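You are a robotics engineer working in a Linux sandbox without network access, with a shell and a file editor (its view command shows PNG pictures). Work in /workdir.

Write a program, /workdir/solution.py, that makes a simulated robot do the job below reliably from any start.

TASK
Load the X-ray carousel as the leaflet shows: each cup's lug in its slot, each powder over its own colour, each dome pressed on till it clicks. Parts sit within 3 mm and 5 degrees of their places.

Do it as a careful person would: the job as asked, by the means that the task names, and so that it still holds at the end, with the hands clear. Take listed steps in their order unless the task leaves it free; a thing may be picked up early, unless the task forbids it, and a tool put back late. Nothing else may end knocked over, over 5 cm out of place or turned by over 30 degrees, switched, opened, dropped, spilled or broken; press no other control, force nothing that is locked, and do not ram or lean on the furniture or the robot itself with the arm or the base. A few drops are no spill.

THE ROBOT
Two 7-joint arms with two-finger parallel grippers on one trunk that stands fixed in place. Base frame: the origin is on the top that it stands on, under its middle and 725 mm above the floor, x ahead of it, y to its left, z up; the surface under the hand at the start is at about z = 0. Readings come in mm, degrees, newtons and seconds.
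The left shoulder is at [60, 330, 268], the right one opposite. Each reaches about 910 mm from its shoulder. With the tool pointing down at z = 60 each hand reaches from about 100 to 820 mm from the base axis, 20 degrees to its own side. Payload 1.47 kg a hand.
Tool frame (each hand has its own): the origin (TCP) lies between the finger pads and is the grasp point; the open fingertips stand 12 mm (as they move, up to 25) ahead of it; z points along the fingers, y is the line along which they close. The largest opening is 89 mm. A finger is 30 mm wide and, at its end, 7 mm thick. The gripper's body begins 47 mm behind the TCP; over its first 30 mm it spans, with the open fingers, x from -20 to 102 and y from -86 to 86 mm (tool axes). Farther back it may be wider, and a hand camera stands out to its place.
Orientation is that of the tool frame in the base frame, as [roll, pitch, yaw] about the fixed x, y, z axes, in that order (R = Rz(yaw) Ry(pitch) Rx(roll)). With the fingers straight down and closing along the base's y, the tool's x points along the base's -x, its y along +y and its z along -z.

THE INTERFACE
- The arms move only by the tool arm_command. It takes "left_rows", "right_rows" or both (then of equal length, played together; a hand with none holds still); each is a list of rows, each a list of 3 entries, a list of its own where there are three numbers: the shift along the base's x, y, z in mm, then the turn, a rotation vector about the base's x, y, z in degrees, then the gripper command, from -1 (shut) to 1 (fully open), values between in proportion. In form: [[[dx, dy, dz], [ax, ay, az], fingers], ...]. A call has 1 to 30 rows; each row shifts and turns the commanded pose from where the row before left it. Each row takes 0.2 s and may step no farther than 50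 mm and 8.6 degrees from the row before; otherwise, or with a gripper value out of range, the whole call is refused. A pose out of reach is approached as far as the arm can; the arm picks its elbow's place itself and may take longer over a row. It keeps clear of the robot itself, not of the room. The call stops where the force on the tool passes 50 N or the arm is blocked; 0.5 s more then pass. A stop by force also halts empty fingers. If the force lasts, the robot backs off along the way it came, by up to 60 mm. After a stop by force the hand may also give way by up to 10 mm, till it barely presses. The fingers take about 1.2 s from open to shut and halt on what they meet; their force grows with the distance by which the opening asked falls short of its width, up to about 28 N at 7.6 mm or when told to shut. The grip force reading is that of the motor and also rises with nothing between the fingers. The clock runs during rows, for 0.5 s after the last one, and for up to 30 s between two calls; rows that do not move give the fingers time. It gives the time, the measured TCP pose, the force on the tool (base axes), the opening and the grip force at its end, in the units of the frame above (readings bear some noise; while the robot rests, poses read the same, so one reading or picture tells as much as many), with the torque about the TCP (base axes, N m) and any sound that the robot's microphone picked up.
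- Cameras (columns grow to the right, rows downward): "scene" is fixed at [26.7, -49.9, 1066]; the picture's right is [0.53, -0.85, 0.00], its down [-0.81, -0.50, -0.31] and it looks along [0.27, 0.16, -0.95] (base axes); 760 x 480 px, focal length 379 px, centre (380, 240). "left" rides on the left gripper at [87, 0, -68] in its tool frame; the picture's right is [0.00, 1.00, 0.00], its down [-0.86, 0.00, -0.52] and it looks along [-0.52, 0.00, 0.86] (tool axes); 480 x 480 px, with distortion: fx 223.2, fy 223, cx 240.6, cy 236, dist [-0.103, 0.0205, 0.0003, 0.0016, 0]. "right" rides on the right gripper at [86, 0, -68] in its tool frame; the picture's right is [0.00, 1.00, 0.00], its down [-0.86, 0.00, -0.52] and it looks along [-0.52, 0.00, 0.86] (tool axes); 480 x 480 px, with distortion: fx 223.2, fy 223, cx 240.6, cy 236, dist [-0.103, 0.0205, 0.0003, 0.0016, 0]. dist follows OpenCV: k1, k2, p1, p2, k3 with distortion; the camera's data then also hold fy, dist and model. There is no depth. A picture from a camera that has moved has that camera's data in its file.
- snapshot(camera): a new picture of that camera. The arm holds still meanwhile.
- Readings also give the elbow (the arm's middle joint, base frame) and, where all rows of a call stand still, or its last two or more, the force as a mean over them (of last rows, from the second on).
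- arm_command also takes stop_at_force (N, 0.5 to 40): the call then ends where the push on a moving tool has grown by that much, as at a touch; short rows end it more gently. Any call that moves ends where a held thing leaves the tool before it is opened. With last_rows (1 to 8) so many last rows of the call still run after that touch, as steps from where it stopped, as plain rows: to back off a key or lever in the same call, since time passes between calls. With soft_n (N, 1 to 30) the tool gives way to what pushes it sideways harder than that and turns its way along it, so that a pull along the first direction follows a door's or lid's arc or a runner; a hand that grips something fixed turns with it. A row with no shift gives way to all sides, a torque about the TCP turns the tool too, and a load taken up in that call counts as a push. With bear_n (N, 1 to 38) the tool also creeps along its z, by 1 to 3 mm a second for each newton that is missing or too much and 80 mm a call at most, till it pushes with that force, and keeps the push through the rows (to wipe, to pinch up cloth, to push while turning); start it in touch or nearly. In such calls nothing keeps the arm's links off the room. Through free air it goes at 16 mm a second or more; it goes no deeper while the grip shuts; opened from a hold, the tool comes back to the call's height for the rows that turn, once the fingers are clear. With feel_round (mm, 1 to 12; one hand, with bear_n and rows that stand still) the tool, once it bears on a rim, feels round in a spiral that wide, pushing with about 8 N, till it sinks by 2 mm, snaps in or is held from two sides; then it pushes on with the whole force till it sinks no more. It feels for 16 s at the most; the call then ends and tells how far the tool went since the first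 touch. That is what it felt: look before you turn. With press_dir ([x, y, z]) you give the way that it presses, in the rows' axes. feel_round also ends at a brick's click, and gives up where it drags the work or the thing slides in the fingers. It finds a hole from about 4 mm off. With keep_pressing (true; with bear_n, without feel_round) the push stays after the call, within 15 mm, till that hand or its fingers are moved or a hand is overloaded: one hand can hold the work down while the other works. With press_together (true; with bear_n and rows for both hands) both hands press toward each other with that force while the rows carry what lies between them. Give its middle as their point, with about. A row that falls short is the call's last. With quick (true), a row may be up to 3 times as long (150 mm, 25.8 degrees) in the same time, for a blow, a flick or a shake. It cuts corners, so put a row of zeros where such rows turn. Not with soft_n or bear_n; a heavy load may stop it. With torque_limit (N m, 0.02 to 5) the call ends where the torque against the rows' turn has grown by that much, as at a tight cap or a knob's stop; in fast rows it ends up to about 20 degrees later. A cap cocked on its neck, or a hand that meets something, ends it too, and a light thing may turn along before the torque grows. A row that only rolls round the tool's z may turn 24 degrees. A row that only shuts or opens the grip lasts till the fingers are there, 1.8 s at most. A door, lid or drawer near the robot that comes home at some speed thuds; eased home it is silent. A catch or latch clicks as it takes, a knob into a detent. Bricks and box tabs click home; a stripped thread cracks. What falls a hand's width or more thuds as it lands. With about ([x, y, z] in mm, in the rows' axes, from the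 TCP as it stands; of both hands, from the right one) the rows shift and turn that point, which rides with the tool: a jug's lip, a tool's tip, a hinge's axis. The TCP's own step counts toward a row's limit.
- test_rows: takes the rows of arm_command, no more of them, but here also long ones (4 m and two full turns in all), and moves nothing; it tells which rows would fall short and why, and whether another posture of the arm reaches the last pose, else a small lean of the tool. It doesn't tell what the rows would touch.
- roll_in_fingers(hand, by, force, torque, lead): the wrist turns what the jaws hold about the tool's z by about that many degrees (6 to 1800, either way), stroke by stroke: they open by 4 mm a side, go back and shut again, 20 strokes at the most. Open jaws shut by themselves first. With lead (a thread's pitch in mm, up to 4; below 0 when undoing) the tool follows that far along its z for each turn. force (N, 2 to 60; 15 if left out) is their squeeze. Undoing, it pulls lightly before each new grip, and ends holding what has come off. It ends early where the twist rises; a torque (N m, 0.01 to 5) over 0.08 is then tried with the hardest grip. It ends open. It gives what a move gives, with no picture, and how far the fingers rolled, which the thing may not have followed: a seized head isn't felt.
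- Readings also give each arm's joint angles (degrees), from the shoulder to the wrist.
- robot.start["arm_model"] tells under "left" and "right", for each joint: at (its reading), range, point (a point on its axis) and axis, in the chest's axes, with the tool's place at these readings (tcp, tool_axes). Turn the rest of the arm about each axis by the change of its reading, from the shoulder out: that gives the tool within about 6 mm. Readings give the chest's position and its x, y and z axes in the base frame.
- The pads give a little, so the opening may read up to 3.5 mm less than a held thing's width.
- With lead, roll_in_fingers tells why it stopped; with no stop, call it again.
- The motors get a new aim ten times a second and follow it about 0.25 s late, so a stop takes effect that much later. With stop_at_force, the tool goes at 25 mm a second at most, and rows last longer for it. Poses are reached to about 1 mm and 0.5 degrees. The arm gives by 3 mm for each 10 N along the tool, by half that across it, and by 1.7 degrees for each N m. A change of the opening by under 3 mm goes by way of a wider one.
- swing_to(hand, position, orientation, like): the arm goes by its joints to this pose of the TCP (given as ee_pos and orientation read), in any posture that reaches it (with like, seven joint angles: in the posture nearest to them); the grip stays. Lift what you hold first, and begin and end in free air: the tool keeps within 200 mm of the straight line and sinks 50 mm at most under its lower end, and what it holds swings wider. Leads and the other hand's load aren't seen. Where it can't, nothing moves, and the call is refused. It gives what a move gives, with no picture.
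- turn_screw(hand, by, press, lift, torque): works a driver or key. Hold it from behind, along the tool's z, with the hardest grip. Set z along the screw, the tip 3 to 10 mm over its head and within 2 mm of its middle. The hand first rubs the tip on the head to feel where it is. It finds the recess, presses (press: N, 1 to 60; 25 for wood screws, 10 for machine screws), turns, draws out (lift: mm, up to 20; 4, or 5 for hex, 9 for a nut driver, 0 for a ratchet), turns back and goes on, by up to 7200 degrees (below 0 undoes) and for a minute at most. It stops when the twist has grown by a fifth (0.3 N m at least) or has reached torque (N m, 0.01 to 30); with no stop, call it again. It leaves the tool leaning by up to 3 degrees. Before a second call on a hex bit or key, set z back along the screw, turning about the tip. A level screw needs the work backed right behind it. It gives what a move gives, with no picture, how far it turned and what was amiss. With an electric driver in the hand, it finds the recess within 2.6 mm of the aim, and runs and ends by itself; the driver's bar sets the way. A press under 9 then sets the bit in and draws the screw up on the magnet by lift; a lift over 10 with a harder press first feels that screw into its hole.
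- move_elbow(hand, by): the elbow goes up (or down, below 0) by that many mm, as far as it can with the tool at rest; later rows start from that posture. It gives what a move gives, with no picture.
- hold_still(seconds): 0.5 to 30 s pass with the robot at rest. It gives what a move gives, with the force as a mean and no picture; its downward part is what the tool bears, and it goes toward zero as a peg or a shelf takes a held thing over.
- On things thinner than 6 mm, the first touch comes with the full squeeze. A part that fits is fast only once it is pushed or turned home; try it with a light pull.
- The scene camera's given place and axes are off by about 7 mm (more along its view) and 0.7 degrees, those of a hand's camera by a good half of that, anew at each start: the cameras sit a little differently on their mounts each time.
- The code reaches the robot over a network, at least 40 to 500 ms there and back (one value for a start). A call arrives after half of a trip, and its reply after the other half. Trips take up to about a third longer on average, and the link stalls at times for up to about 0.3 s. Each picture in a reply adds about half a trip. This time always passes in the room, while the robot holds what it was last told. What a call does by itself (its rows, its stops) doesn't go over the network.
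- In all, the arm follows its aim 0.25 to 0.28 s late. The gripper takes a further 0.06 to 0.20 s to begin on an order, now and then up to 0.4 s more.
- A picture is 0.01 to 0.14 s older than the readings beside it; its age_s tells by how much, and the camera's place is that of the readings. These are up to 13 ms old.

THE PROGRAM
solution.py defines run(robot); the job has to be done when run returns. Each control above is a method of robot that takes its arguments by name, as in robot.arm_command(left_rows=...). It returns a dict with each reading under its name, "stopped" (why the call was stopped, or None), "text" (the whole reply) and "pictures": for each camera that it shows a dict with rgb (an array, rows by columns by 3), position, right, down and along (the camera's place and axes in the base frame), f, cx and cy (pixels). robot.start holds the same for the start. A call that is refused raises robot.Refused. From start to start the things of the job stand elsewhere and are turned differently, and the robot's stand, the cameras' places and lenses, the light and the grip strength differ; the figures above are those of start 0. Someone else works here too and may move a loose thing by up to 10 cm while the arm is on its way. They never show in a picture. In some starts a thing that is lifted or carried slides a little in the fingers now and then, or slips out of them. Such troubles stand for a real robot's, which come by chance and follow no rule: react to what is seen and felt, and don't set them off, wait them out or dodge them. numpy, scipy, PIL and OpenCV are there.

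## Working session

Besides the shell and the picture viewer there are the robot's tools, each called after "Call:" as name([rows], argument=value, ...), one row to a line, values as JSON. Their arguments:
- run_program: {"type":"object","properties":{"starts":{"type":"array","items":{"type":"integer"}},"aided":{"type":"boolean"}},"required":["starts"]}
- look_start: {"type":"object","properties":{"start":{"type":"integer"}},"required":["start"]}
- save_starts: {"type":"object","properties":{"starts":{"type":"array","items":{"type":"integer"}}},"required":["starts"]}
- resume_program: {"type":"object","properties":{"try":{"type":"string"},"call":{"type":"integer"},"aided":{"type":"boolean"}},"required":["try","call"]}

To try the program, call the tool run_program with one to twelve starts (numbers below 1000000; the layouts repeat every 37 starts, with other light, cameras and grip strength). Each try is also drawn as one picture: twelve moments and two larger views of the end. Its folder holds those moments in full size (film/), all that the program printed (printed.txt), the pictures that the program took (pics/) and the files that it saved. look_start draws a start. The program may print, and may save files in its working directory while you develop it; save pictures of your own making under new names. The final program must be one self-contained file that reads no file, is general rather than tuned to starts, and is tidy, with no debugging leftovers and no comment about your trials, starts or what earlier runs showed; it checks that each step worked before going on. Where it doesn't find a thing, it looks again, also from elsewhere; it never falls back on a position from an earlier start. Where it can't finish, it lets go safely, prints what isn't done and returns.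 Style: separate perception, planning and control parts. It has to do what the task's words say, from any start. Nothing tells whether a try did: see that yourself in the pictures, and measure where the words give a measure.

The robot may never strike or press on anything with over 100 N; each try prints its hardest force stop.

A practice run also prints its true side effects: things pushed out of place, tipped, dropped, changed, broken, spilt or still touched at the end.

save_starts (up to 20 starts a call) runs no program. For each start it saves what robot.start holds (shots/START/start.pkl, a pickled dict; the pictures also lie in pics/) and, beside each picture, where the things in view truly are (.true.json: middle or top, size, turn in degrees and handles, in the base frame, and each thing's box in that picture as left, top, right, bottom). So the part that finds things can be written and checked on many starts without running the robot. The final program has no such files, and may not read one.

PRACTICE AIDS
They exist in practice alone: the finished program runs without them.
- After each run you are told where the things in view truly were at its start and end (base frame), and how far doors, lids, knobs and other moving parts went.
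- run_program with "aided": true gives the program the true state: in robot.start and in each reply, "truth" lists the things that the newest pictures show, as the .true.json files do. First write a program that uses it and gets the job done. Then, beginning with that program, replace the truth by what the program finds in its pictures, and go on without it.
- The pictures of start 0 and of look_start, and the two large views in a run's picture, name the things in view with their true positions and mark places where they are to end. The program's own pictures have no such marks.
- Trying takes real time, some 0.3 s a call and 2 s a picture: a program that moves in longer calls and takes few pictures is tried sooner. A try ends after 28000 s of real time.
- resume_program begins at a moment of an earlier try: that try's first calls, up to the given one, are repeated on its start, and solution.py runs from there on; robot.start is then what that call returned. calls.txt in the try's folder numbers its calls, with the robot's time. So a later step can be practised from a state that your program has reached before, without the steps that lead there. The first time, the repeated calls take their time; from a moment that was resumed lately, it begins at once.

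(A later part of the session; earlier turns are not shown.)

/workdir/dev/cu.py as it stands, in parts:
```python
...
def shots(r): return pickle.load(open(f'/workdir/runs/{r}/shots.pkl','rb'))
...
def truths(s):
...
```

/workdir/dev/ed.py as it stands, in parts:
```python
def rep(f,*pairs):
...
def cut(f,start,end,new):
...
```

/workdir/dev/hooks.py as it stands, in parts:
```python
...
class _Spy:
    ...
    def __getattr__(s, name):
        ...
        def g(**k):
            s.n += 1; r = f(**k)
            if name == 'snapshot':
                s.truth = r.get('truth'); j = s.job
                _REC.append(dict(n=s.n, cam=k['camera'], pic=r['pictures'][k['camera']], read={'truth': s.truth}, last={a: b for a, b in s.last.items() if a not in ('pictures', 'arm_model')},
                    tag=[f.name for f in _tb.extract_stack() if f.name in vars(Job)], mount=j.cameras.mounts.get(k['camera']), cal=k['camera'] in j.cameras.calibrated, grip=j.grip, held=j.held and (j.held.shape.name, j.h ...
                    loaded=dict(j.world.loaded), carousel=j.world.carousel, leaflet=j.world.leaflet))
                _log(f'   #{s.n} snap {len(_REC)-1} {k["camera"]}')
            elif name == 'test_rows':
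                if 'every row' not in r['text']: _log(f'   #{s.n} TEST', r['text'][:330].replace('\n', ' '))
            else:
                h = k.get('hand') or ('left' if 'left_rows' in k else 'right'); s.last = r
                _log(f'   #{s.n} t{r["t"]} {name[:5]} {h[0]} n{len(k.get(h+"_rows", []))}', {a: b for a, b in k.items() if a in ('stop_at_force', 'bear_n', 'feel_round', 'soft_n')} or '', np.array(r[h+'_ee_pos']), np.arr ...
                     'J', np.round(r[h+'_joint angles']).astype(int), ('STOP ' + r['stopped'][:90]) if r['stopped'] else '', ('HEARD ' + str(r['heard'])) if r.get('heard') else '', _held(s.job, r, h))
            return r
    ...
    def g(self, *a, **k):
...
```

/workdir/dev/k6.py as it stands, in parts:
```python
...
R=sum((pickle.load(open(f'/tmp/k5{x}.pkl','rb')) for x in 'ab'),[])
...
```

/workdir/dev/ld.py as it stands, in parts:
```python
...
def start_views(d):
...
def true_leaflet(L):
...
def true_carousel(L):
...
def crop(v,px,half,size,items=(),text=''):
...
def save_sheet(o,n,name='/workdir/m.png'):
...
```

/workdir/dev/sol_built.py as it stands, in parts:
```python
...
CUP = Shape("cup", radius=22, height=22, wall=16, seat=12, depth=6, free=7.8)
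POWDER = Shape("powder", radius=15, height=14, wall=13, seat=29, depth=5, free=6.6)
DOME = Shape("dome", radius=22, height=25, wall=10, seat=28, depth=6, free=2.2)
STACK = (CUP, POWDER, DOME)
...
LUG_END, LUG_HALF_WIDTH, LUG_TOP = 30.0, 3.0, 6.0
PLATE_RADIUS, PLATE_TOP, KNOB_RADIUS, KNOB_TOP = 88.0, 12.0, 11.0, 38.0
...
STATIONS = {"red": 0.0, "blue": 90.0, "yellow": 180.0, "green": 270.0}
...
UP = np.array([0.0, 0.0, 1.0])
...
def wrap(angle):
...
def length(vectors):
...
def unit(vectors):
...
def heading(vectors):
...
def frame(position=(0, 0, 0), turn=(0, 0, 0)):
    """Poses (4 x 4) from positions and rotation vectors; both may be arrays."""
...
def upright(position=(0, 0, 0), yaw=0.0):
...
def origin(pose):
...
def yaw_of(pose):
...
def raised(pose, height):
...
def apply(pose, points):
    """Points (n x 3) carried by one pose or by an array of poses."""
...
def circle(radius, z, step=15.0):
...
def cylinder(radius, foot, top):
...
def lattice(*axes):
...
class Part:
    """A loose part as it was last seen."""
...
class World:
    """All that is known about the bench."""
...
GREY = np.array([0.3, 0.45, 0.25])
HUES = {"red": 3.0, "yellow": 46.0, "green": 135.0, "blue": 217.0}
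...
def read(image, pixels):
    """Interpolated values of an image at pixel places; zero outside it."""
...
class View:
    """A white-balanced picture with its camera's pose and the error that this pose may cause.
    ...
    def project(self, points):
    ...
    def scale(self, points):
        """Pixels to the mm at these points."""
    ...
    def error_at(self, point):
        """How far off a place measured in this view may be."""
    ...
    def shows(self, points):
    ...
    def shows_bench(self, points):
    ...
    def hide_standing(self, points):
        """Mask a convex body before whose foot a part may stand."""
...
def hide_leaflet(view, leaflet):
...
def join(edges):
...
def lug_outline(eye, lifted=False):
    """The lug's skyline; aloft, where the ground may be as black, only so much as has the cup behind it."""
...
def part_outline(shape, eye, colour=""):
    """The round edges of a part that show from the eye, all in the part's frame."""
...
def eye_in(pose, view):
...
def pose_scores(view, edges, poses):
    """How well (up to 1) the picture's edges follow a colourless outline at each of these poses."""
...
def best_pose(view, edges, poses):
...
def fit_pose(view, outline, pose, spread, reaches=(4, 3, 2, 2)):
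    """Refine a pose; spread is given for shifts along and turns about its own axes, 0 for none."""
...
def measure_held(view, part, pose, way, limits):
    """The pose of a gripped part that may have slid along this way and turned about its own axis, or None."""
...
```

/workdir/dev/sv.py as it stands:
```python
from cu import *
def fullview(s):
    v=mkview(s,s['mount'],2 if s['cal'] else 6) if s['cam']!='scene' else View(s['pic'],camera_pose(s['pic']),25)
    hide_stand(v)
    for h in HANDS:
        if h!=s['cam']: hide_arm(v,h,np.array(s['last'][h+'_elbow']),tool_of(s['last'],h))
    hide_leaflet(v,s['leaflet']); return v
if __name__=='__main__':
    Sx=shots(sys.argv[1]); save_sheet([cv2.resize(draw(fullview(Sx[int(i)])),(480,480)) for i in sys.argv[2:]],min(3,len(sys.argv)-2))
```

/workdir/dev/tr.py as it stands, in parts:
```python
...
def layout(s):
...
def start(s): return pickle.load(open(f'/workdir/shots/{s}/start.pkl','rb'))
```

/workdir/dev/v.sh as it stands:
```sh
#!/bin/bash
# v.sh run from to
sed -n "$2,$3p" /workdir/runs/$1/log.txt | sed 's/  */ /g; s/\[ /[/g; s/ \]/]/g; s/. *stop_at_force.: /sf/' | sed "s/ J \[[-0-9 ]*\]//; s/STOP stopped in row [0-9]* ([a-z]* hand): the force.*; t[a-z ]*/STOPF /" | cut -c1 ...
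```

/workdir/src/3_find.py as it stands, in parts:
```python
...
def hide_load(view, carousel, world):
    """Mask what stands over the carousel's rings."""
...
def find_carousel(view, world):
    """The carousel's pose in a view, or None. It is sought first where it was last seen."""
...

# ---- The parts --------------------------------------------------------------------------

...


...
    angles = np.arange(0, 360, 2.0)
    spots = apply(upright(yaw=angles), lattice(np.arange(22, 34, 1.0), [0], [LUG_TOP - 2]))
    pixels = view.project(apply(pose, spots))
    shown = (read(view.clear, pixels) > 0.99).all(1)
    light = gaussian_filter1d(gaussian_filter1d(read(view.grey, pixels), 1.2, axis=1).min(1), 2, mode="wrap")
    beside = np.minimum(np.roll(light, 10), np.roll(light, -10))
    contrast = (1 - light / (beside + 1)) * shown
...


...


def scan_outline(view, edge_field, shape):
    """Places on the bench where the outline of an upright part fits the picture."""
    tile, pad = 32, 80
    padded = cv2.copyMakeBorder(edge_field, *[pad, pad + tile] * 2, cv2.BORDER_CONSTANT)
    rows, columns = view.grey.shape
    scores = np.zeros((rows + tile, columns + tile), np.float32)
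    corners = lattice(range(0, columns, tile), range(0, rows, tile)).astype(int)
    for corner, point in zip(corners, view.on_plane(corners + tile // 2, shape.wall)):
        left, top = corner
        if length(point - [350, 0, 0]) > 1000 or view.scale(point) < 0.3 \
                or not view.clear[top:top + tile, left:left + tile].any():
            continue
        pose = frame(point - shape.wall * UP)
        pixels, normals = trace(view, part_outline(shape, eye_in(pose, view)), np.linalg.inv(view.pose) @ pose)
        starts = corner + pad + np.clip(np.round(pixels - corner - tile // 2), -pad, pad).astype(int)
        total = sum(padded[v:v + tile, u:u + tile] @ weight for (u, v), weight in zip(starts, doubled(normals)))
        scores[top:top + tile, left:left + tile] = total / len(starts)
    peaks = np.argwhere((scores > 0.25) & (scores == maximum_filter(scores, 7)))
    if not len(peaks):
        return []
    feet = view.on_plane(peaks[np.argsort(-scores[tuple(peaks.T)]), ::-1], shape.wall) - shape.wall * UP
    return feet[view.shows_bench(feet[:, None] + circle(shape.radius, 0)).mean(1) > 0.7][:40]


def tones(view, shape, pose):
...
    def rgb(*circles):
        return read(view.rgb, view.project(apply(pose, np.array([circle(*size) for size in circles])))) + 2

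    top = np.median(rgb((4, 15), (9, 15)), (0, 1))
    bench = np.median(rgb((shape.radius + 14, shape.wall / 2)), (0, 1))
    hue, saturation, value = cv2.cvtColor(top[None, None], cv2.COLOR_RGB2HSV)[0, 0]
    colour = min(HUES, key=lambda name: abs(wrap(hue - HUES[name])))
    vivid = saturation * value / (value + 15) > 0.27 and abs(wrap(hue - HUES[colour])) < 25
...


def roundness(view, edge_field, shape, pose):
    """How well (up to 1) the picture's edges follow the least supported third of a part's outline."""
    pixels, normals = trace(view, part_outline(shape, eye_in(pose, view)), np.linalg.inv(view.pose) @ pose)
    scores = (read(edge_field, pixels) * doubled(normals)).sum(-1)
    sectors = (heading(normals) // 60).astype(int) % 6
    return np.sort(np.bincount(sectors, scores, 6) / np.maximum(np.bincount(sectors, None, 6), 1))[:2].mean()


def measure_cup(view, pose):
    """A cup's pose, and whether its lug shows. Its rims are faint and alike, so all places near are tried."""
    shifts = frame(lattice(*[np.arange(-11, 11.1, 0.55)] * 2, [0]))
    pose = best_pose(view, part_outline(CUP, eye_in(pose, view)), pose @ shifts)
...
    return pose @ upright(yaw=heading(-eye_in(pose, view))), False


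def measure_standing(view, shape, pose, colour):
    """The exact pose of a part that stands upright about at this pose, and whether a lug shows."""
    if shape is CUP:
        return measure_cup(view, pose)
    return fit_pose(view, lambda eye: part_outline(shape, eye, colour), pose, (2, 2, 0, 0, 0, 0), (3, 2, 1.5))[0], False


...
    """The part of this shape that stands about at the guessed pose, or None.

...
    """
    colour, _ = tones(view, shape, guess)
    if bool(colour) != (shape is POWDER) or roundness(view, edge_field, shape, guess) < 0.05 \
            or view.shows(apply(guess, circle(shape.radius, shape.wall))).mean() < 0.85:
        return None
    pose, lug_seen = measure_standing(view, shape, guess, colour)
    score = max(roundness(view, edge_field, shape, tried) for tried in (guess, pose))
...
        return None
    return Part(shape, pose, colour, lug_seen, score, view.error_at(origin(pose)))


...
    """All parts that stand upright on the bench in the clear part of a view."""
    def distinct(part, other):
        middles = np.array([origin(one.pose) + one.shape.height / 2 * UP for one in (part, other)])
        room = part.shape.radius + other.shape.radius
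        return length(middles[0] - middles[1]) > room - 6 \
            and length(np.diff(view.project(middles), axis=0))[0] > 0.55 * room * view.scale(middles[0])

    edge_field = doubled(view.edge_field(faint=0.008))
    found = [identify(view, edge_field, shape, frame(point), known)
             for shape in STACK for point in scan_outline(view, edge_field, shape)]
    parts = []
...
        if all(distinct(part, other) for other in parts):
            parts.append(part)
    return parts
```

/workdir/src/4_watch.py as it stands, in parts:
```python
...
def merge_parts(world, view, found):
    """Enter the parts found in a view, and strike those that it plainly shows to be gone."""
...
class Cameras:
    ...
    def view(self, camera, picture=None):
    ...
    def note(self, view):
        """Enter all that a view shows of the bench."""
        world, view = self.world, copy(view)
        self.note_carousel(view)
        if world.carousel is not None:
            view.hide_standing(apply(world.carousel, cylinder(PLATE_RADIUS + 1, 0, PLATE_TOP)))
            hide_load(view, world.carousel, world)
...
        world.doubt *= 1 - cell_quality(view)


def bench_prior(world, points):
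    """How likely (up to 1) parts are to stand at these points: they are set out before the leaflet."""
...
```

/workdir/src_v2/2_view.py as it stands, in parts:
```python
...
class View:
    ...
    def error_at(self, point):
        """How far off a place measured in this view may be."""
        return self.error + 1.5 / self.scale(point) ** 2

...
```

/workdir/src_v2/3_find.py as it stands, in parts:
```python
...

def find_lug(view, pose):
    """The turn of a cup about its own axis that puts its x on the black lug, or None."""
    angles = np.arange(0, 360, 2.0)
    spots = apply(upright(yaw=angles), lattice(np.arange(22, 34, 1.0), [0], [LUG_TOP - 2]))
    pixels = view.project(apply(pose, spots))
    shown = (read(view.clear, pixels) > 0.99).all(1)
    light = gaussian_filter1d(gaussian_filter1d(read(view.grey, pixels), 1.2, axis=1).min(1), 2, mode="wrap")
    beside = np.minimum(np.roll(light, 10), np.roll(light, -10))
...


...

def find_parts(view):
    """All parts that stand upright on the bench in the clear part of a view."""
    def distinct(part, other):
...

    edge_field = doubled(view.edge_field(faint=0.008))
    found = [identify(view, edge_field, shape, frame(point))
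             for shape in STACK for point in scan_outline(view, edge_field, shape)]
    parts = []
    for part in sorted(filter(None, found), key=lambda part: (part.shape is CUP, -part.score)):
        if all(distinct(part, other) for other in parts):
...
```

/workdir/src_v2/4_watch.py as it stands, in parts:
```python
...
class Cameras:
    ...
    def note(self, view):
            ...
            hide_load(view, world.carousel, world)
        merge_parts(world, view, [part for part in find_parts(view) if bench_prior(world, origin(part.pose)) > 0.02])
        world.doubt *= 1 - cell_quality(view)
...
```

```bash
cd /workdir/dev && rm -rf ../src_v2 && cp -r ../src ../src_v2 && cat > x.py <<'E'
from ed import *
cut('3_find.py','def find_lug','def scan_outline','''def lug_turns(view, pose):
    """The turns of a cup about its own axis that put its x on something dark and narrow, the likeliest first."""
    angles = np.arange(0, 360, 2.0)
    spots = apply(upright(yaw=angles), lattice(np.arange(22, 34, 1.0), [0], [LUG_TOP - 2]))
    pixels = view.project(apply(pose, spots))
    shown = (read(view.clear, pixels) > 0.99).all(1)
    light = gaussian_filter1d(gaussian_filter1d(read(view.grey, pixels), 1.2, axis=1).min(1), 2, mode="wrap")
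    beside = np.minimum(np.roll(light, 10), np.roll(light, -10))
    contrast = (1 - light / (beside + 1)) * shown
    peaks = np.flatnonzero((contrast > 0.15) & (contrast == maximum_filter(contrast, 11, mode="wrap")))
    return angles[peaks[np.argsort(-contrast[peaks])][:3]]


def lug_score(view, pose):
    """How well (up to 1) the picture shows a lug where a cup at this pose has it."""
    edges = lug_outline(eye_in(pose, view))
    return pose_scores(view, edges, pose[None])[0] if len(edges.points) > 13 else 0.0


''')
cut('3_find.py','def tones','def roundness','''def tones(view, shape, pose):
    """The colour on top of a part, if any, and the log odds that it has a dome's dark rim and amber glass."""
    def rgb(*circles):
        return read(view.rgb, view.project(apply(pose, np.array([circle(*size) for size in circles])))) + 2

    top = np.median(rgb((4, 15), (9, 15)), (0, 1))
    bench = np.median(rgb((shape.radius + 14, shape.wall / 2)), (0, 1))
    hue, saturation, value = cv2.cvtColor(top[None, None], cv2.COLOR_RGB2HSV)[0, 0]
    colour = min(HUES, key=lambda name: abs(wrap(hue - HUES[name])))
    vivid = saturation * value / (value + 15) > 0.27 and abs(wrap(hue - HUES[colour])) < 25
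    wall = np.median((rgb((21, 10), (21.5, 7), (21.5, 3.5)) @ GREY).min(0))
    amber = np.log(top * top / bench) @ [0.5, 0, -0.5]
    return colour if vivid else "", 13.5 + 100 * amber - 15 * (wall + top @ GREY) / (bench @ GREY)


''')
cut('3_find.py','def measure_cup','def measure_standing','''def measure_cup(view, pose):
    """A cup's pose, and whether its lug shows. Its rims are faint and alike, so all places near are tried."""
    shifts = frame(lattice(*[np.arange(-11, 11.1, 0.55)] * 2, [0]))
    pose = best_pose(view, part_outline(CUP, eye_in(pose, view)), pose @ shifts)
    moves = lattice(*[np.arange(-2.4, 2.5, 0.6)] * 2, [0], np.arange(-9, 9.1, 1.5))
    for turn in lug_turns(view, pose):
        turned = pose @ upright(yaw=turn)
        eye = eye_in(turned, view)
        turned = best_pose(view, join([part_outline(CUP, eye), lug_outline(eye)]),
                           turned @ upright(moves[:, :3], moves[:, 3]))
        if lug_score(view, turned) > LUG_SCORE:
            return fit_pose(view, cup_outline, turned, (1, 1, 0, 0, 0, 3), (2, 1.5))[0], True
    return pose @ upright(yaw=heading(-eye_in(pose, view))), False


''')
cut('3_find.py','def identify','def find_parts','''def identify(view, edge_field, shape, guess, known):
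    """The part of this shape that stands about at the guessed pose, or None.

    A cup in the shade looks much like a dome, so its lug and what was seen there before count as well.
    """
    colour, _ = tones(view, shape, guess)
    if bool(colour) != (shape is POWDER) or roundness(view, edge_field, shape, guess) < 0.05 \\
            or view.shows(apply(guess, circle(shape.radius, shape.wall))).mean() < 0.85:
        return None
    pose, lug_seen = measure_standing(view, shape, guess, colour)
    score = max(roundness(view, edge_field, shape, tried) for tried in (guess, pose))
    before = [part for part in known if length(origin(part.pose) - origin(pose)) < 20]
    domed = max(tones(view, shape, tried)[1] for tried in (guess, pose)) + 2 * any(part.shape is DOME for part in before) \\
        - 4 * (lug_seen or any(part.lug_seen for part in before))
    if score < (0.12 if colour else 0.2) or (not colour and domed > 0) != (shape is DOME):
        return None
    return Part(shape, pose, colour, lug_seen, score, view.error_at(origin(pose)))


''')
rep('3_find.py','def find_parts(view):','def find_parts(view, known=()):','frame(point))\n','frame(point), known)\n',
 'key=lambda part: (part.shape is CUP, -part.score)','key=lambda part: (not part.lug_seen, part.shape is CUP, -part.score)',
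 '# ---- The parts --------------------------------------------------------------------------\n','# ---- The parts --------------------------------------------------------------------------\n\nLUG_SCORE = 0.36\n\n')
rep('4_watch.py',"        merge_parts(world, view, [part for part in find_parts(view) if bench_prior(world, origin(part.pose)) > 0.02])",
"        found = find_parts(view, world.parts)\n        merge_parts(world, view, [part for part in found if bench_prior(world, origin(part.pose)) > 0.02])")
E
python3 x.py && cat > k7.py <<'E'
# whole-detector statistics on recorded pictures, and lug score of held cups
from sv import *
import collections
def views():
    if sys.argv[1]=='a':
        for s in range(0,40,2):
            d=start(s); L=layout(s)
            for c,v in start_views(d).items():
                hide_leaflet(v,true_leaflet(L)); car=find_carousel(v,World()); yield (s,c),v,L,45,true_carousel(L) if car is None else car,World(true_leaflet(L))
    for r in sorted(glob.glob('../runs/01[124]*/shots.pkl'))[slice(0,4) if sys.argv[1]=='a' else slice(4,None)]:
        r=r.split('/')[2]
        for i,s in list(enumerate(shots(r)))[:70:2]:
            if 'leaflet' in s and 'pick' not in s['tag'] and not s['held']: yield (r,i),fullview(s),truths(s),(12 if s['cal'] else 45),s['carousel'],World(s['leaflet'],loaded=s['loaded'])
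C=collections.Counter(); o=[]
for key,v,T,tol,car,w in views():
    T=[t for t in T if t['kind'] in ('cup','dome',*STATIONS) and t.get('foot_top_z',[0])[0]<1]
    if car is not None: v.hide_standing(apply(car, cylinder(PLATE_RADIUS + 1, 0, PLATE_TOP))); hide_load(v,car,w)
    used=[]
    for p in find_parts(v):
        if bench_prior(w,origin(p.pose))<=.02: continue
        k=p.colour or p.shape.name; t=min(T,key=lambda t:length(t['xy']-origin(p.pose)[:2]),default=None); near=v.scale(origin(p.pose))>.7
        res='false' if t is None or length(t['xy']-origin(p.pose)[:2])>tol else 'kind' if t['kind']!=k else 'lug' if p.lug_seen and abs(wrap(yaw_of(p.pose)-t['yaw']))>15 else 'ok'+'L'*p.lug_seen
        if res!='false': used.append(id(t))
        C[near,p.shape.name,res]+=1
        if res in('kind','lug') or res=='false' and p.score>.4: o.append(crop(v,v.project(origin(p.pose)+10*UP),50*v.scale(origin(p.pose)),130,text=f'{res} {k} {p.score:.1f}'))
    for t in T:
        pos=np.array([*t['xy'],0])
        if id(t) not in used and v.scale(pos)>.5 and v.shows_bench(pos+cylinder(26,0,20)).all():
            C[v.scale(pos)>.7,t['kind'] if t['kind'] in('cup','dome') else 'powder','miss']+=1; o.append(crop(v,v.project(pos+10*UP),50*v.scale(pos),130,text=f'miss {t["kind"]} {v.scale(pos):.1f}'))
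print(sorted((int(k[0]),*k[1:],n) for k,n in C.items()))
if o: save_sheet(o[:36],9,'/workdir/m.png' if sys.argv[1]=='a' else '/workdir/m2.png')
E
python3 -c "import ld"; (python3 k7.py a & python3 k7.py b; wait) 2>&1 | tail
```

```text
[(0, 'cup', 'false', 1), (0, 'cup', 'kind', 3), (0, 'cup', 'lug', 1), (0, 'cup', 'miss', 1), (0, 'cup', 'ok', 30), (0, 'cup', 'okL', 100), (0, 'dome', 'false', 2), (0, 'dome', 'ok', 133), (0, 'powder', 'false', 4), (0, 'powder', 'miss', 1), (0, 'powder', 'ok', 129), (1, 'cup', 'ok', 3), (1, 'cup', 'okL', 21), (1, 'dome', 'false', 2), (1, 'dome', 'ok', 61), (1, 'powder', 'ok', 52)]
[(0, 'cup', 'false', 3), (0, 'cup', 'ok', 1), (0, 'cup', 'okL', 10), (0, 'dome', 'false', 13), (0, 'dome', 'miss', 4), (0, 'dome', 'ok', 47), (0, 'powder', 'false', 14), (0, 'powder', 'miss', 1), (0, 'powder', 'ok', 85), (1, 'cup', 'false', 7), (1, 'cup', 'kind', 2), (1, 'cup', 'ok', 13), (1, 'cup', 'okL', 75), (1, 'dome', 'false', 2), (1, 'dome', 'miss', 3), (1, 'dome', 'ok', 66), (1, 'powder', 'ok', 140)]
```

```bash
cd /workdir && python3 -c "
import cv2,numpy as np
a,b=cv2.imread('m.png'),cv2.imread('m2.png'); cv2.imwrite('m3.png',np.vstack([a,b]))"
```

```text
(no output)
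```

View /workdir/m3.png

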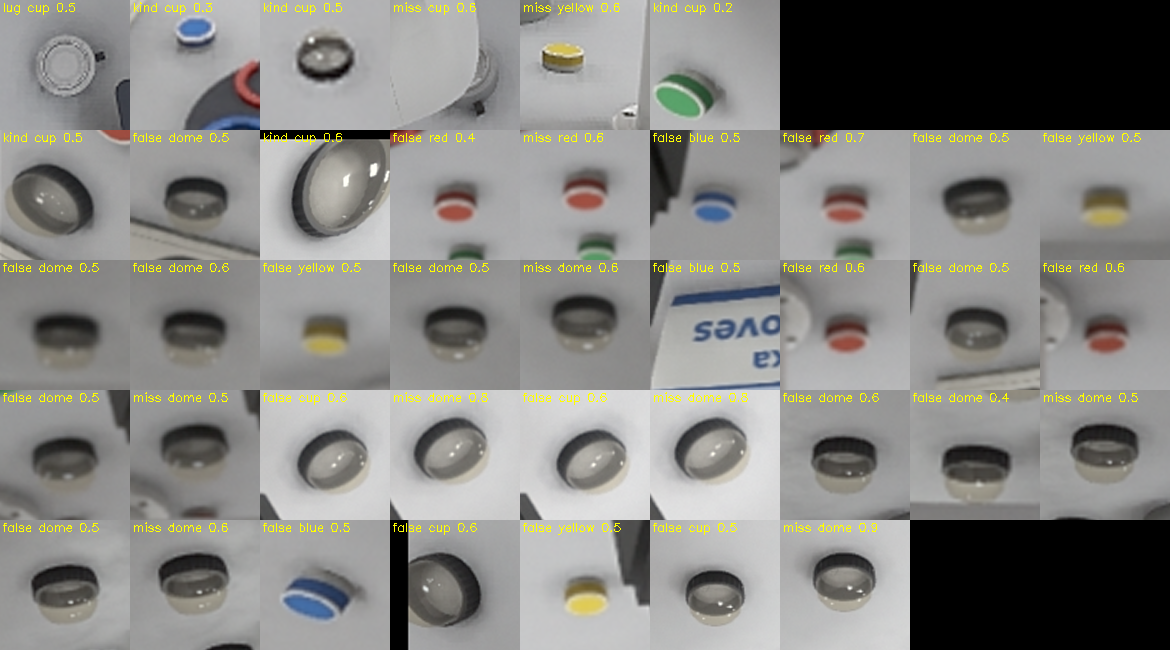

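```bash
cd /workdir/dev && cat > x.py <<'E'
from ed import *
rep('3_find.py','''    """The part of this shape that stands about at the guessed pose, or None.

    A cup in''','''    """The part of this shape that stands about at the guessed pose and how sure (0 to 3) its kind is, or None.

    A cup in''',
"    return Part(shape, pose, colour, lug_seen, score, view.error_at(origin(pose)))\n",
"    sureness = {CUP: 2 * lug_seen, POWDER: 3, DOME: min(domed, 3)}[shape]\n    return Part(shape, pose, colour, lug_seen, score, view.error_at(origin(pose))), sureness\n",
"    for part in sorted(filter(None, found), key=lambda part: (not part.lug_seen, part.shape is CUP, -part.score)):",
"    for part, _ in sorted(filter(None, found), key=lambda pair: (-pair[1], -pair[0].score)):")
rep('2_view.py',"        return self.error + 1.5 / self.scale(point) ** 2","        return self.error + 1.25 / self.scale(point) ** 2 / unit(origin(self.pose) - point)[2]")
E
python3 x.py; cat > k8.py <<'E'
from sv import *
for r in sorted(glob.glob('../runs/01[24]*/shots.pkl')):
    r=r.split('/')[2]; Sx=shots(r); o=[]
    for i,s in enumerate(Sx[:-1]):
        n=Sx[i+1]
        if s['tag'][-1]=='pick' and n['held'] and n['held'][0]=='cup':
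            v=fullview(s); P=v.tool@n['grip']; t=min(truths(s),key=lambda t:length(t['xy']-origin(P)[:2]))
            o.append(f"{heading(eye_in(P,v)):.0f}/{wrap(yaw_of(P)-t['yaw']):.0f}:{lug_score(v,P):.2f}")
    print(r,*o)
E
python3 k8.py
```

```text
012_start20 -11/-1:0.80 29/-0:0.96 9/-0:0.95 9/-1:0.89
012_start3 -9/0:0.90 1/-0:0.78 12/-1:0.73 62/-1:0.91
012_start40 -11/-1:0.72 -10/-1:0.79 -1/-0:0.83 59/0:0.81 9/-0:0.79 9/0:0.84 9/-1:0.83 9/-0:0.79 9/-0:0.86 9/-0:0.81 9/-0:0.80 10/-0:0.82 10/-0:0.82 9/-0:0.81 9/-0:0.82 9/-1:0.81 9/-0:0.80 9/-1:0.79 9/0:0.78 9/-0:0.78 9/-1:0.78
012_start5 1/0:0.75 12/-0:0.83 31/-0:0.94 30/0:0.89
014_start13 -22/-0:0.75 29/-0:0.85 -21/-0:0.91 19/-0:0.92
014_start15 21/-1:0.81 1/-0:0.78 22/-0:0.88 -20/0:0.79
014_start21 8/-2:0.91 38/-1:0.94 -23/-1:0.81
014_start3 30/-0:0.85 -10/1:0.74 63/126:0.11 20/118:-0.01 11/100:-0.03 31/-0:0.89 -18/0:0.85
014_start33 1/-0:0.81 -29/-0:0.75 1/-0:0.77 109/-164:0.00 -19/-1:0.86
014_start7 -11/0:0.81 -20/-0:0.91 10/-0:0.92 30/-0:0.90
```

```bash
cd /workdir && for r in 13 33 7; do echo == $r; grep -n "SETBACK" runs/014_start$r/log.txt | grep -v injected | cut -c1-150 | head -14; done
```

```text
== 13
300:SETBACK in pick the left hand did not get hold of the yellow powder
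537:SETBACK in seat the dome does not go into its place
== 33
75:SETBACK in reach_for a cup is not where it was seen
175:SETBACK in seat stopped in row 5 (left hand): the held thing left the tool
216:SETBACK in pick what the left hand holds does not look like a cup
== 7
190:SETBACK in travel stopped in row 6 (left hand): the held thing left the tool
288:SETBACK in travel the left hand has no free way
529:SETBACK in pick what the right hand holds does not look like a dome
609:SETBACK in travel the right hand fell short
```

```bash
cd /workdir && dev/v.sh 014_start13 490 537 175; echo; dev/v.sh 014_start7 282 289 300;  dev/v.sh 014_start7 605 612 200
```

```text
insert blue (0,) carousel [234.4 123.6 0.] yaw 120.8 tilt 0.0
 #380 t671.0 arm_c l n16 {sf3} [188.2 96.7 53.9] [179.8 0. -19.3] F [-0.2 0.3 -1.1] gap 43.6 STOPF HEARD snap HELD d[-1. -0.3 -0.2] yaw 166 tilt 0
 touch_down -> off [-0. 0. 0.3]
 insert -> True
leave left
 #381 t672.6 arm_c l n2 [188.4 97.4 54.3] [179.8 0. -19.3] F [-0.5 0. 0.2] gap 53.5 HELD d[0.3 1.1 1.2] yaw 166 tilt 0
 #382 t674.4 arm_c l n5 [188.8 97.7 105.3] [-179.9 0.1 -19.3] F [1. 0.2 -0.2] gap 53.5 
 #383 snap 78 left
reach_for =========== left dome [110.8 548.8 0.] yaw 0.0 tilt 0.0 real 630 | d[111,549]e33s8
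calibrate left
 calibrate -> [90.6 2. -72.7] [234.4 123.8 0.] yaw 120.8 tilt 0.0
 #385 t680.4 arm_c l n19 [110.1 547.8 105.7] [180. 0.1 -0.2] F [-0.6 0.6 -0.2] gap 57.5 
 #386 t681.8 move_ l n0 [110.3 548.5 105.6] [180. 0.1 -0.2] F [0.4 0.4 0.1] gap 57.5 
 #387 snap 79 left
 #389 t684.8 arm_c l n3 [99.3 558.6 105.4] [180. 0.1 0.3] F [0.1 -0.1 -0.7] gap 57.5 
 #390 t686.0 move_ l n0 [99.3 558.5 105.2] [180. 0.1 0.3] F [-0.2 -0.3 0.2] gap 57.5 
 reach_for -> red cost 18 [100.3 558.8 0.] yaw 0.0 tilt 0.0 tool [232.3 80. 25.7 -80. -0.] | TRUE sample dome err [0.3 -0.2 0.] yaw 92.0 tilt 0
 #391 t687.6 arm_c l n4 [101. 558.8 55.2] [180. 0.1 0.3] F [0.2 0.7 -0.1] gap 57.5 
 #392 t690.0 arm_c l n8 {sf6} [100.5 559.6 25.1] [180. 0.1 -0.2] F [0. -0.2 0.5] gap 57.5 
 #393 t691.7 arm_c l n2 [100.5 559.7 25.2] [-179.9 0.1 -0.2] F [0.3 -0.3 -0.6] gap 43.9 
 #394 snap 80 left
 pick -> [2.98, -0.0, 25.19] pitch -0.1 spin -0.2
 #395 t694.1 arm_c l n6 [99.9 558.7 88.6] [-179.9 0.1 -0.2] F [-0.3 0.7 -0.1] gap 43.9 HELD d[-2.8 -0.3 -0.1] yaw 92 tilt 0
 #397 t698.6 arm_c l n17 [203.3 169.5 89.2] [-179.8 0.1 -19.3] F [-0.4 0.6 0.] gap 43.9 HELD d[-3.4 -0.3 0.5] yaw 92 tilt 0
 #398 t700.0 move_ l n0 [203.4 169.7 89.] [-179.8 0.1 -19.4] F [-0.1 0. 0.3] gap 43.9 HELD d[-3.4 -0.1 0.3] yaw 92 tilt 0
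 #399 snap 81 left
 check_grip -> True [2.97, -0.01, 21.44] pitch -0.1 spin -0.2| TRUE sample dome err [3.2 -1.2 3.6] yaw 73.0 tilt 0
insert red (0,) carousel [234.3 123.7 0.] yaw 120.8 tilt 0.0
 #400 t703.1 arm_c l n17 {sf3} [205.4 170.2 58.9] [-179.8 0.1 -19.4] F [1.2 0.1 -1.] gap 43.9 STOPF HELD d[-3.2 0.4 4.] yaw 92 tilt 1
 touch_down -> off [1.1 0. 9.5]
 insert -> False
 #401 t704.6 arm_c l n4 [205.2 170.6 84.4] [179.7 -0.1 -19.3] F [-0.9 1.4 -0.3] gap 43.9 HELD d[-3.3 -0.3 4.5] yaw 92 tilt 1
 #403 t706.5 arm_c l n4 [204.8 170.7 84.5] [-179.9 0.2 -29.4] F [0.3 0.5 0.1] gap 43.9 HELD d[-3.8 0.2 3.6] yaw 92 tilt 1
 #404 snap 82 left
 check_grip -> True [2.97, -0.01, 21.44] pitch -0.1 spin -0.2| TRUE sample dome err [3.4 -1.7 4.] yaw 63.0 tilt 1
insert red (1,) carousel [234.4 123.7 0.] yaw 120.9 tilt 0.0
 #405 t709.4 arm_c l n16 {sf3} [204.7 170.9 58.9] [-179.9 0.2 -29.4] F [0.4 -0.2 0.1] gap 43.9 STOPF HELD d[-2.7 -0.2 4.] yaw 92 tilt 1
 touch_down -> off [0.1 0.3 9.5]
 insert -> False
 #406 t711.0 arm_c l n4 [204.5 170.1 84.7] [-179.9 0.2 -29.4] F [0.3 0. -0.5] gap 43.9 HELD d[-3.3 0.4 3.8] yaw 92 tilt 1
 #408 t712.8 arm_c l n3 [204.3 170.3 84.5] [179.7 -0.1 -29.4] F [-0.6 -0.7 0.4] gap 43.9 HELD d[-3.1 0.4 3.6] yaw 92 tilt 1
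 #409 snap 83 left
 check_grip -> True [2.97, -0.01, 21.44] pitch -0.1 spin -0.2| TRUE sample dome err [2.9 -1.3 4.1] yaw 63.0 tilt 1
insert red (2,) carousel [234.2 123.9 0.] yaw 120.9 tilt 0.0
 #410 t715.5 arm_c l n16 {sf3} [204.7 170.7 58.7] [179.7 -0.1 -29.4] F [0.2 0.2 0.5] gap 43.9 STOPF HELD d[-3.7 0.1 3.8] yaw 92 tilt 2
 touch_down -> off [0.2 -0.1 9.3]
 insert -> False
SETBACK in seat the dome does not go into its place

 #224 TEST left hand would fall short: row 4, 5, 6 (row 4: the arm would meet the other arm; short by 3.0 mm and 4.0 degrees; no clear posture reaches the last pose from here; it does with the tool turned by [-15.0, 1.0, 0.0] degrees about the base axes)
 #225 TEST left hand would fall short: row 2, 3, 4, 5, 6, 7, 8, 9, 10, 11, 12 (row 2: the arm would meet the other arm; short by 2.0 mm and 8.0 degrees; no clear posture reaches the last pose from here; it does with the tool turned by [-13.0, 7.0, 0.0] degrees about the base axes)
 #226 TEST left hand would fall short: row 6, 7, 8, 9, 10, 11, 12, 13, 14, 15, 16, 17, 18, 19, 20, 21 (row 6: the arm would meet the other arm; short by 6.0 mm and 8.0 degrees; no clear posture reaches the last pose from here; it does with the tool turned by [-10.0, 11.0, 0.0] degrees about the base
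 #227 TEST left hand would fall short: row 2, 3, 4, 5, 6, 7 (row 2: the arm would meet the other arm; short by 4.0 mm and 9.0 degrees; no clear posture reaches the last pose from here; it does with the tool turned by [-14.0, 6.0, -1.0] degrees about the base axes)
 #228 TEST left hand would fall short: row 3 (row 3: the arm would meet the other arm; short by 76.0 mm and 1.0 degrees; another posture of the arm reaches the last pose)
 #229 TEST left hand would fall short: row 2, 3, 4, 5, 6, 7, 8, 9, 10, 11, 12, 13, 14, 15, 16, 17, 18 (row 2: the arm would meet the other arm; short by 1.0 mm and 7.0 degrees; another posture of the arm reaches the last pose)
SETBACK in travel the left hand has no free way
recover left
reach_for =========== right dome [377.1 -288.7 0.] yaw 0.0 tilt 0.0 real 787 | d[377,-289]e1s9
calibrate right
 calibrate -> [82.1 0.1 -64.3] [368.1 -162. 0.] yaw -97.9 tilt 0.0
 #474 t802.1 arm_c r n9 [372. -288.4 102.1] [179.7 0. -60.1] F [-0.2 -0.4 -0.2] gap 58.3 
SETBACK in travel the right hand fell short
recover right
 #475 t803.6 arm_c r n3 [374. -288.7 105.1] [-179.9 0.2 -60.1] F [0.3 0. 0.2] gap 58.3 
 #476 t805.5 arm_c r n2 [373.9 -288.7 105.] [-179.9 0.2 -60.1] F [0.4 -0.2 -0.1] gap 88.6 
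```

```bash
cd /workdir && grep -v TEST runs/014_start7/log.txt | sed -n '1,400p' | grep -n " r n\|swing" | tail -2 | cut -c1-220; sed -n '270,280p;289,300p' runs/014_start7/log.txt | sed 's/  */ /g' | cut -c1-210; cd dev; cat > k1.py <<'E'
from sv import *
Sx=shots('014_start13'); o=[]
s=Sx[80]; v=fullview(s); g=Sx[81]['grip'].copy()
for dx in (0,-3):
    P=v.tool@frame([dx,0,0])@g; e=part_outline(DOME,eye_in(P,v))
    o.append(crop(v,v.project(origin(P)+10*UP),70,480,[(apply(P,e.points),(0,0,255))]))
g[0,3]=0; xs=np.arange(-5,5.1,.5); P=v.tool@frame(np.outer(xs,[1,0,0]))@g
print(pose_scores(v,part_outline(DOME,eye_in(P[10],v)),P))
save_sheet(o,2)
E
python3 k1.py
```

```text
399:   #341 t566.9 arm_c r n5  [ 522.2 -550.8   63.5] [-179.9    0.   -90.1] F [ 0.5 -0.3  0.1] gap 43.6 J [ -2  24 -25 118  15  41  54]   
400:   #342 t569.5 arm_c r n9 {'stop_at_force': 6} [ 520.8 -550.3   31.2] [-179.9    0.   -90.1] F [-1.  -0.6  0.3] gap 43.6 J [ -3  27 -23 119  17  37  52]   
 #211 TEST left hand would fall short: row 9, 10, 11 (row 9: the arm would meet the other arm; short by 9.0 mm and 2.0 degrees; no clear posture reaches the last pose from here; it does with the tool turned by 
 #212 TEST left hand would fall short: row 8, 9, 10 (row 8: the arm would meet the other arm; short by 10.0 mm and 2.0 degrees; no clear posture reaches the last pose from here; it does with the tool turned by 
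 #213 TEST left hand would fall short: row 10, 11, 12 (row 10: the arm would meet the other arm; short by 21.0 mm and 6.0 degrees; no clear posture reaches the last pose from here; it does with the tool turned 
 #214 TEST left hand would fall short: row 9, 10, 11 (row 9: the arm would meet the other arm; short by 13.0 mm and 3.0 degrees; no clear posture reaches the last pose from here; it does with the tool turned by
 #215 TEST left hand would fall short: row 8, 9 (row 8: the arm would meet the other arm; short by 8.0 mm and 1.0 degrees; another posture of the arm reaches the last pose)
 #216 TEST left hand would fall short: row 28, 29 (row 28: the arm would meet the other arm; short by 8.0 mm and 8.0 degrees; no clear posture reaches the last pose from here; it does with the tool turned by [-
 #218 t368.2 arm_c l n11 [ 231. -317.5 110.5] [ 179.9 -17.9 -110. ] F [ 0.2 -0.2 0.2] gap 44.2 J [ 78 37 -7 90 23 41 -52] 
 #219 snap 39 left
 #220 TEST left hand would fall short: row 1, 2, 3, 4 (row 1: the arm would meet the other arm; short by 5.0 mm and 4.0 degrees; no clear posture reaches the last pose from here; it does with the tool turned by
 #221 TEST left hand would fall short: row 1, 2, 3, 4 (row 1: the arm would meet the other arm; short by 4.0 mm and 3.0 degrees; no clear posture reaches the last pose from here; it does with the tool turned by
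 #222 TEST left hand would fall short: row 1, 2, 3, 4, 5 (row 1: the arm would meet the other arm; short by 4.0 mm and 3.0 degrees; no clear posture reaches the last pose from here; it does with the tool turned
recover left
 #230 t375.2 arm_c l n2 [ 231.1 -317.4 110.4] [ 179.9 -17.9 -110.1] F [-0.6 0.4 0.2] gap 88.9 J [ 78 37 -7 90 23 41 -52] 
 #231 snap 40 left
reach_for =========== right red powder [ 618.3 -394.8 0. ] yaw 0.0 tilt 0.0 real 373 | d[428,-381]e3s9 d[675,-463]e15s9 rp[618,-395]e2s9 bp[610,-212]e8s9 d[39,102]e4s8 d[167,-10]e1s9 gp[223,-341]e1s9 c[585,-208
 #233 t383.1 arm_c l n23 [315. 285.9 301.7] [-180. 0. -100.] F [0.7 0.5 0.3] gap 88.9 J [ 45 -50 -23 141 -18 87 -70] 
 #234 t384.5 move_ l n0 [315.1 285.6 301.5] [ 179.9 0.1 -100. ] F [-0.2 -0.6 -0.6] gap 88.9 J [ 28 -46 -12 141 -9 84 -80] 
calibrate right
 #236 t390.3 arm_c r n22 [ 345.4 -144.9 128.4] [179.8 -0.2 148.2] F [0.5 0.7 0.2] gap 88.6 J [ -15 -24 48 151 24 48 -134] 
 #237 t391.5 move_ r n0 [ 345.5 -145. 128.6] [179.8 -0.2 148.2] F [-0.3 0.2 -0.4] gap 88.6 J [ -7 -21 41 151 19 47 -130] 
 #238 snap 41 right
 #240 t397.5 arm_c r n18 [ 396.1 -149.4 90.4] [-179.9 -0.1 28.8] F [-0.5 0.2 -0.3] gap 88.6 J [-38 -8 67 146 12 38 -9] 
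 #241 snap 42 right
[-0.13 -0.1  -0.07 -0.02  0.03  0.09  0.14  0.19  0.24  0.32  0.36  0.36  0.36  0.37  0.38  0.39  0.4   0.4   0.39  0.35  0.29]
```

View /workdir/m.png

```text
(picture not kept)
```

```bash
cd /workdir/dev && cat > k9.py <<'E'
from sv import *
import collections,os
SH={s.name:s for s in STACK}
if not os.path.exists('/tmp/held.pkl'):
    D=[]
    for r in sorted(glob.glob('../runs/01[1-9]*/shots.pkl')):
        r=r.split('/')[2]; Sx=shots(r)[:100]
        for i,s in enumerate(Sx[:-1]):
            n=Sx[i+1]
            if s['tag'][-1]=='pick' and n['held'] and n['cam']==s['cam'] and n['last'][n['cam']+'_finger_gap']<45 and n['last'][n['cam']+'_finger_gap']>25: D.append((r,i,s,n))
    pickle.dump(D,open('/tmp/held.pkl','wb'))
D=pickle.load(open('/tmp/held.pkl','rb'))
def truepose(s,P,sh):
    mid=apply(P,np.array([[4*(sh is CUP),0,sh.height/2]]))[0]; t=min(truths(s),key=lambda t:length(t['centre']-mid))
    return upright([*t['xy'],t['centre'][2]-sh.height/2+.3*(sh is DOME) if t['foot_top_z'][0]>1 else 0],t['yaw'] if sh is CUP else yaw_of(P))
def field(k,faint0):
    def edge_field(self, faint):
        L=np.log(self.grey + 25); smooth = cv2.GaussianBlur(L, (0, 0), 0.7)-k*cv2.GaussianBlur(L, (0, 0), 3)
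        slope = np.dstack([cv2.Sobel(smooth, cv2.CV_32F, dx, 1 - dx) / 8 for dx in (1, 0)]); power = (slope * slope).sum(2)
        return slope * (self.clear / np.sqrt(power + 6 * float(np.median(power)) + faint0 ** 2))[..., None]
    return edge_field
V=[(r,i,s,n,fullview(s),fullview(n)) for r,i,s,n in D]
for k,f in ((0,.04),(0,.08),(.7,.04),(.7,.07),(1,.04)):
    View.edge_field=field(k,f); R=collections.defaultdict(list)
    for r,i,s,n,v,w in V:
        sh=SH[n['held'][0]]; part=Part(sh,None,n['held'][1]); T=truepose(s,v.tool@n['grip'],sh); way=unit(v.tool[:3,0]*[1,1,0])
        if sh is CUP and abs(heading(eye_in(T,v)))>70: continue
        g=np.linalg.inv(v.tool)@T; g[1,3]=0
        Q=measure_held(v,part,frame(2*way)@v.tool@g,way,(-12,12)); e0=9 if Q is None else (origin(Q)-origin(T))@way
        T=truepose(n,w.tool@n['grip'],sh); P=w.tool@(g if abs(e0)>1.5 else np.linalg.inv(v.tool)@Q)
        Q=measure_held(w,part,raised(P,2),-UP,(-5,9)); e1=9 if Q is None else (origin(Q)-origin(T))[2]
        R[sh.name].append((e0,e1))
    print(k,f,*[f"| {a} n{len(x)} med {np.median(x,0)} mad {np.median(abs(x-np.median(x,0)),0)} bad {(np.abs(x)>1.6).sum(0)}" for a,x in R.items()])
E
timeout 550 python3 k9.py
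```

```text
0 0.04 | cup n61 med [ 0.19 -0.11] mad [0.3  0.33] bad [1 0] | powder n33 med [0.06 0.11] mad [0.48 0.25] bad [2 2] | dome n22 med [ 0.41 -0.2 ] mad [0.18 0.3 ] bad [2 2]
0 0.08 | cup n61 med [ 0.19 -0.09] mad [0.3  0.35] bad [1 1] | powder n33 med [0.06 0.11] mad [0.48 0.25] bad [2 2] | dome n22 med [ 0.4  -0.07] mad [0.16 0.3 ] bad [1 1]
0.7 0.04 | cup n61 med [ 0.19 -0.09] mad [0.28 0.37] bad [1 0] | powder n33 med [0.06 0.11] mad [0.48 0.25] bad [2 2] | dome n22 med [ 0.4  -0.14] mad [0.15 0.3 ] bad [1 1]
0.7 0.07 | cup n61 med [ 0.19 -0.08] mad [0.26 0.36] bad [1 1] | powder n33 med [0.06 0.11] mad [0.48 0.25] bad [2 2] | dome n22 med [ 0.4  -0.15] mad [0.16 0.32] bad [1 1]
1 0.04 | cup n61 med [ 0.19 -0.09] mad [0.26 0.36] bad [1 1] | powder n33 med [0.06 0.11] mad [0.48 0.25] bad [2 2] | dome n22 med [ 0.4  -0.15] mad [0.16 0.31] bad [1 1]
```

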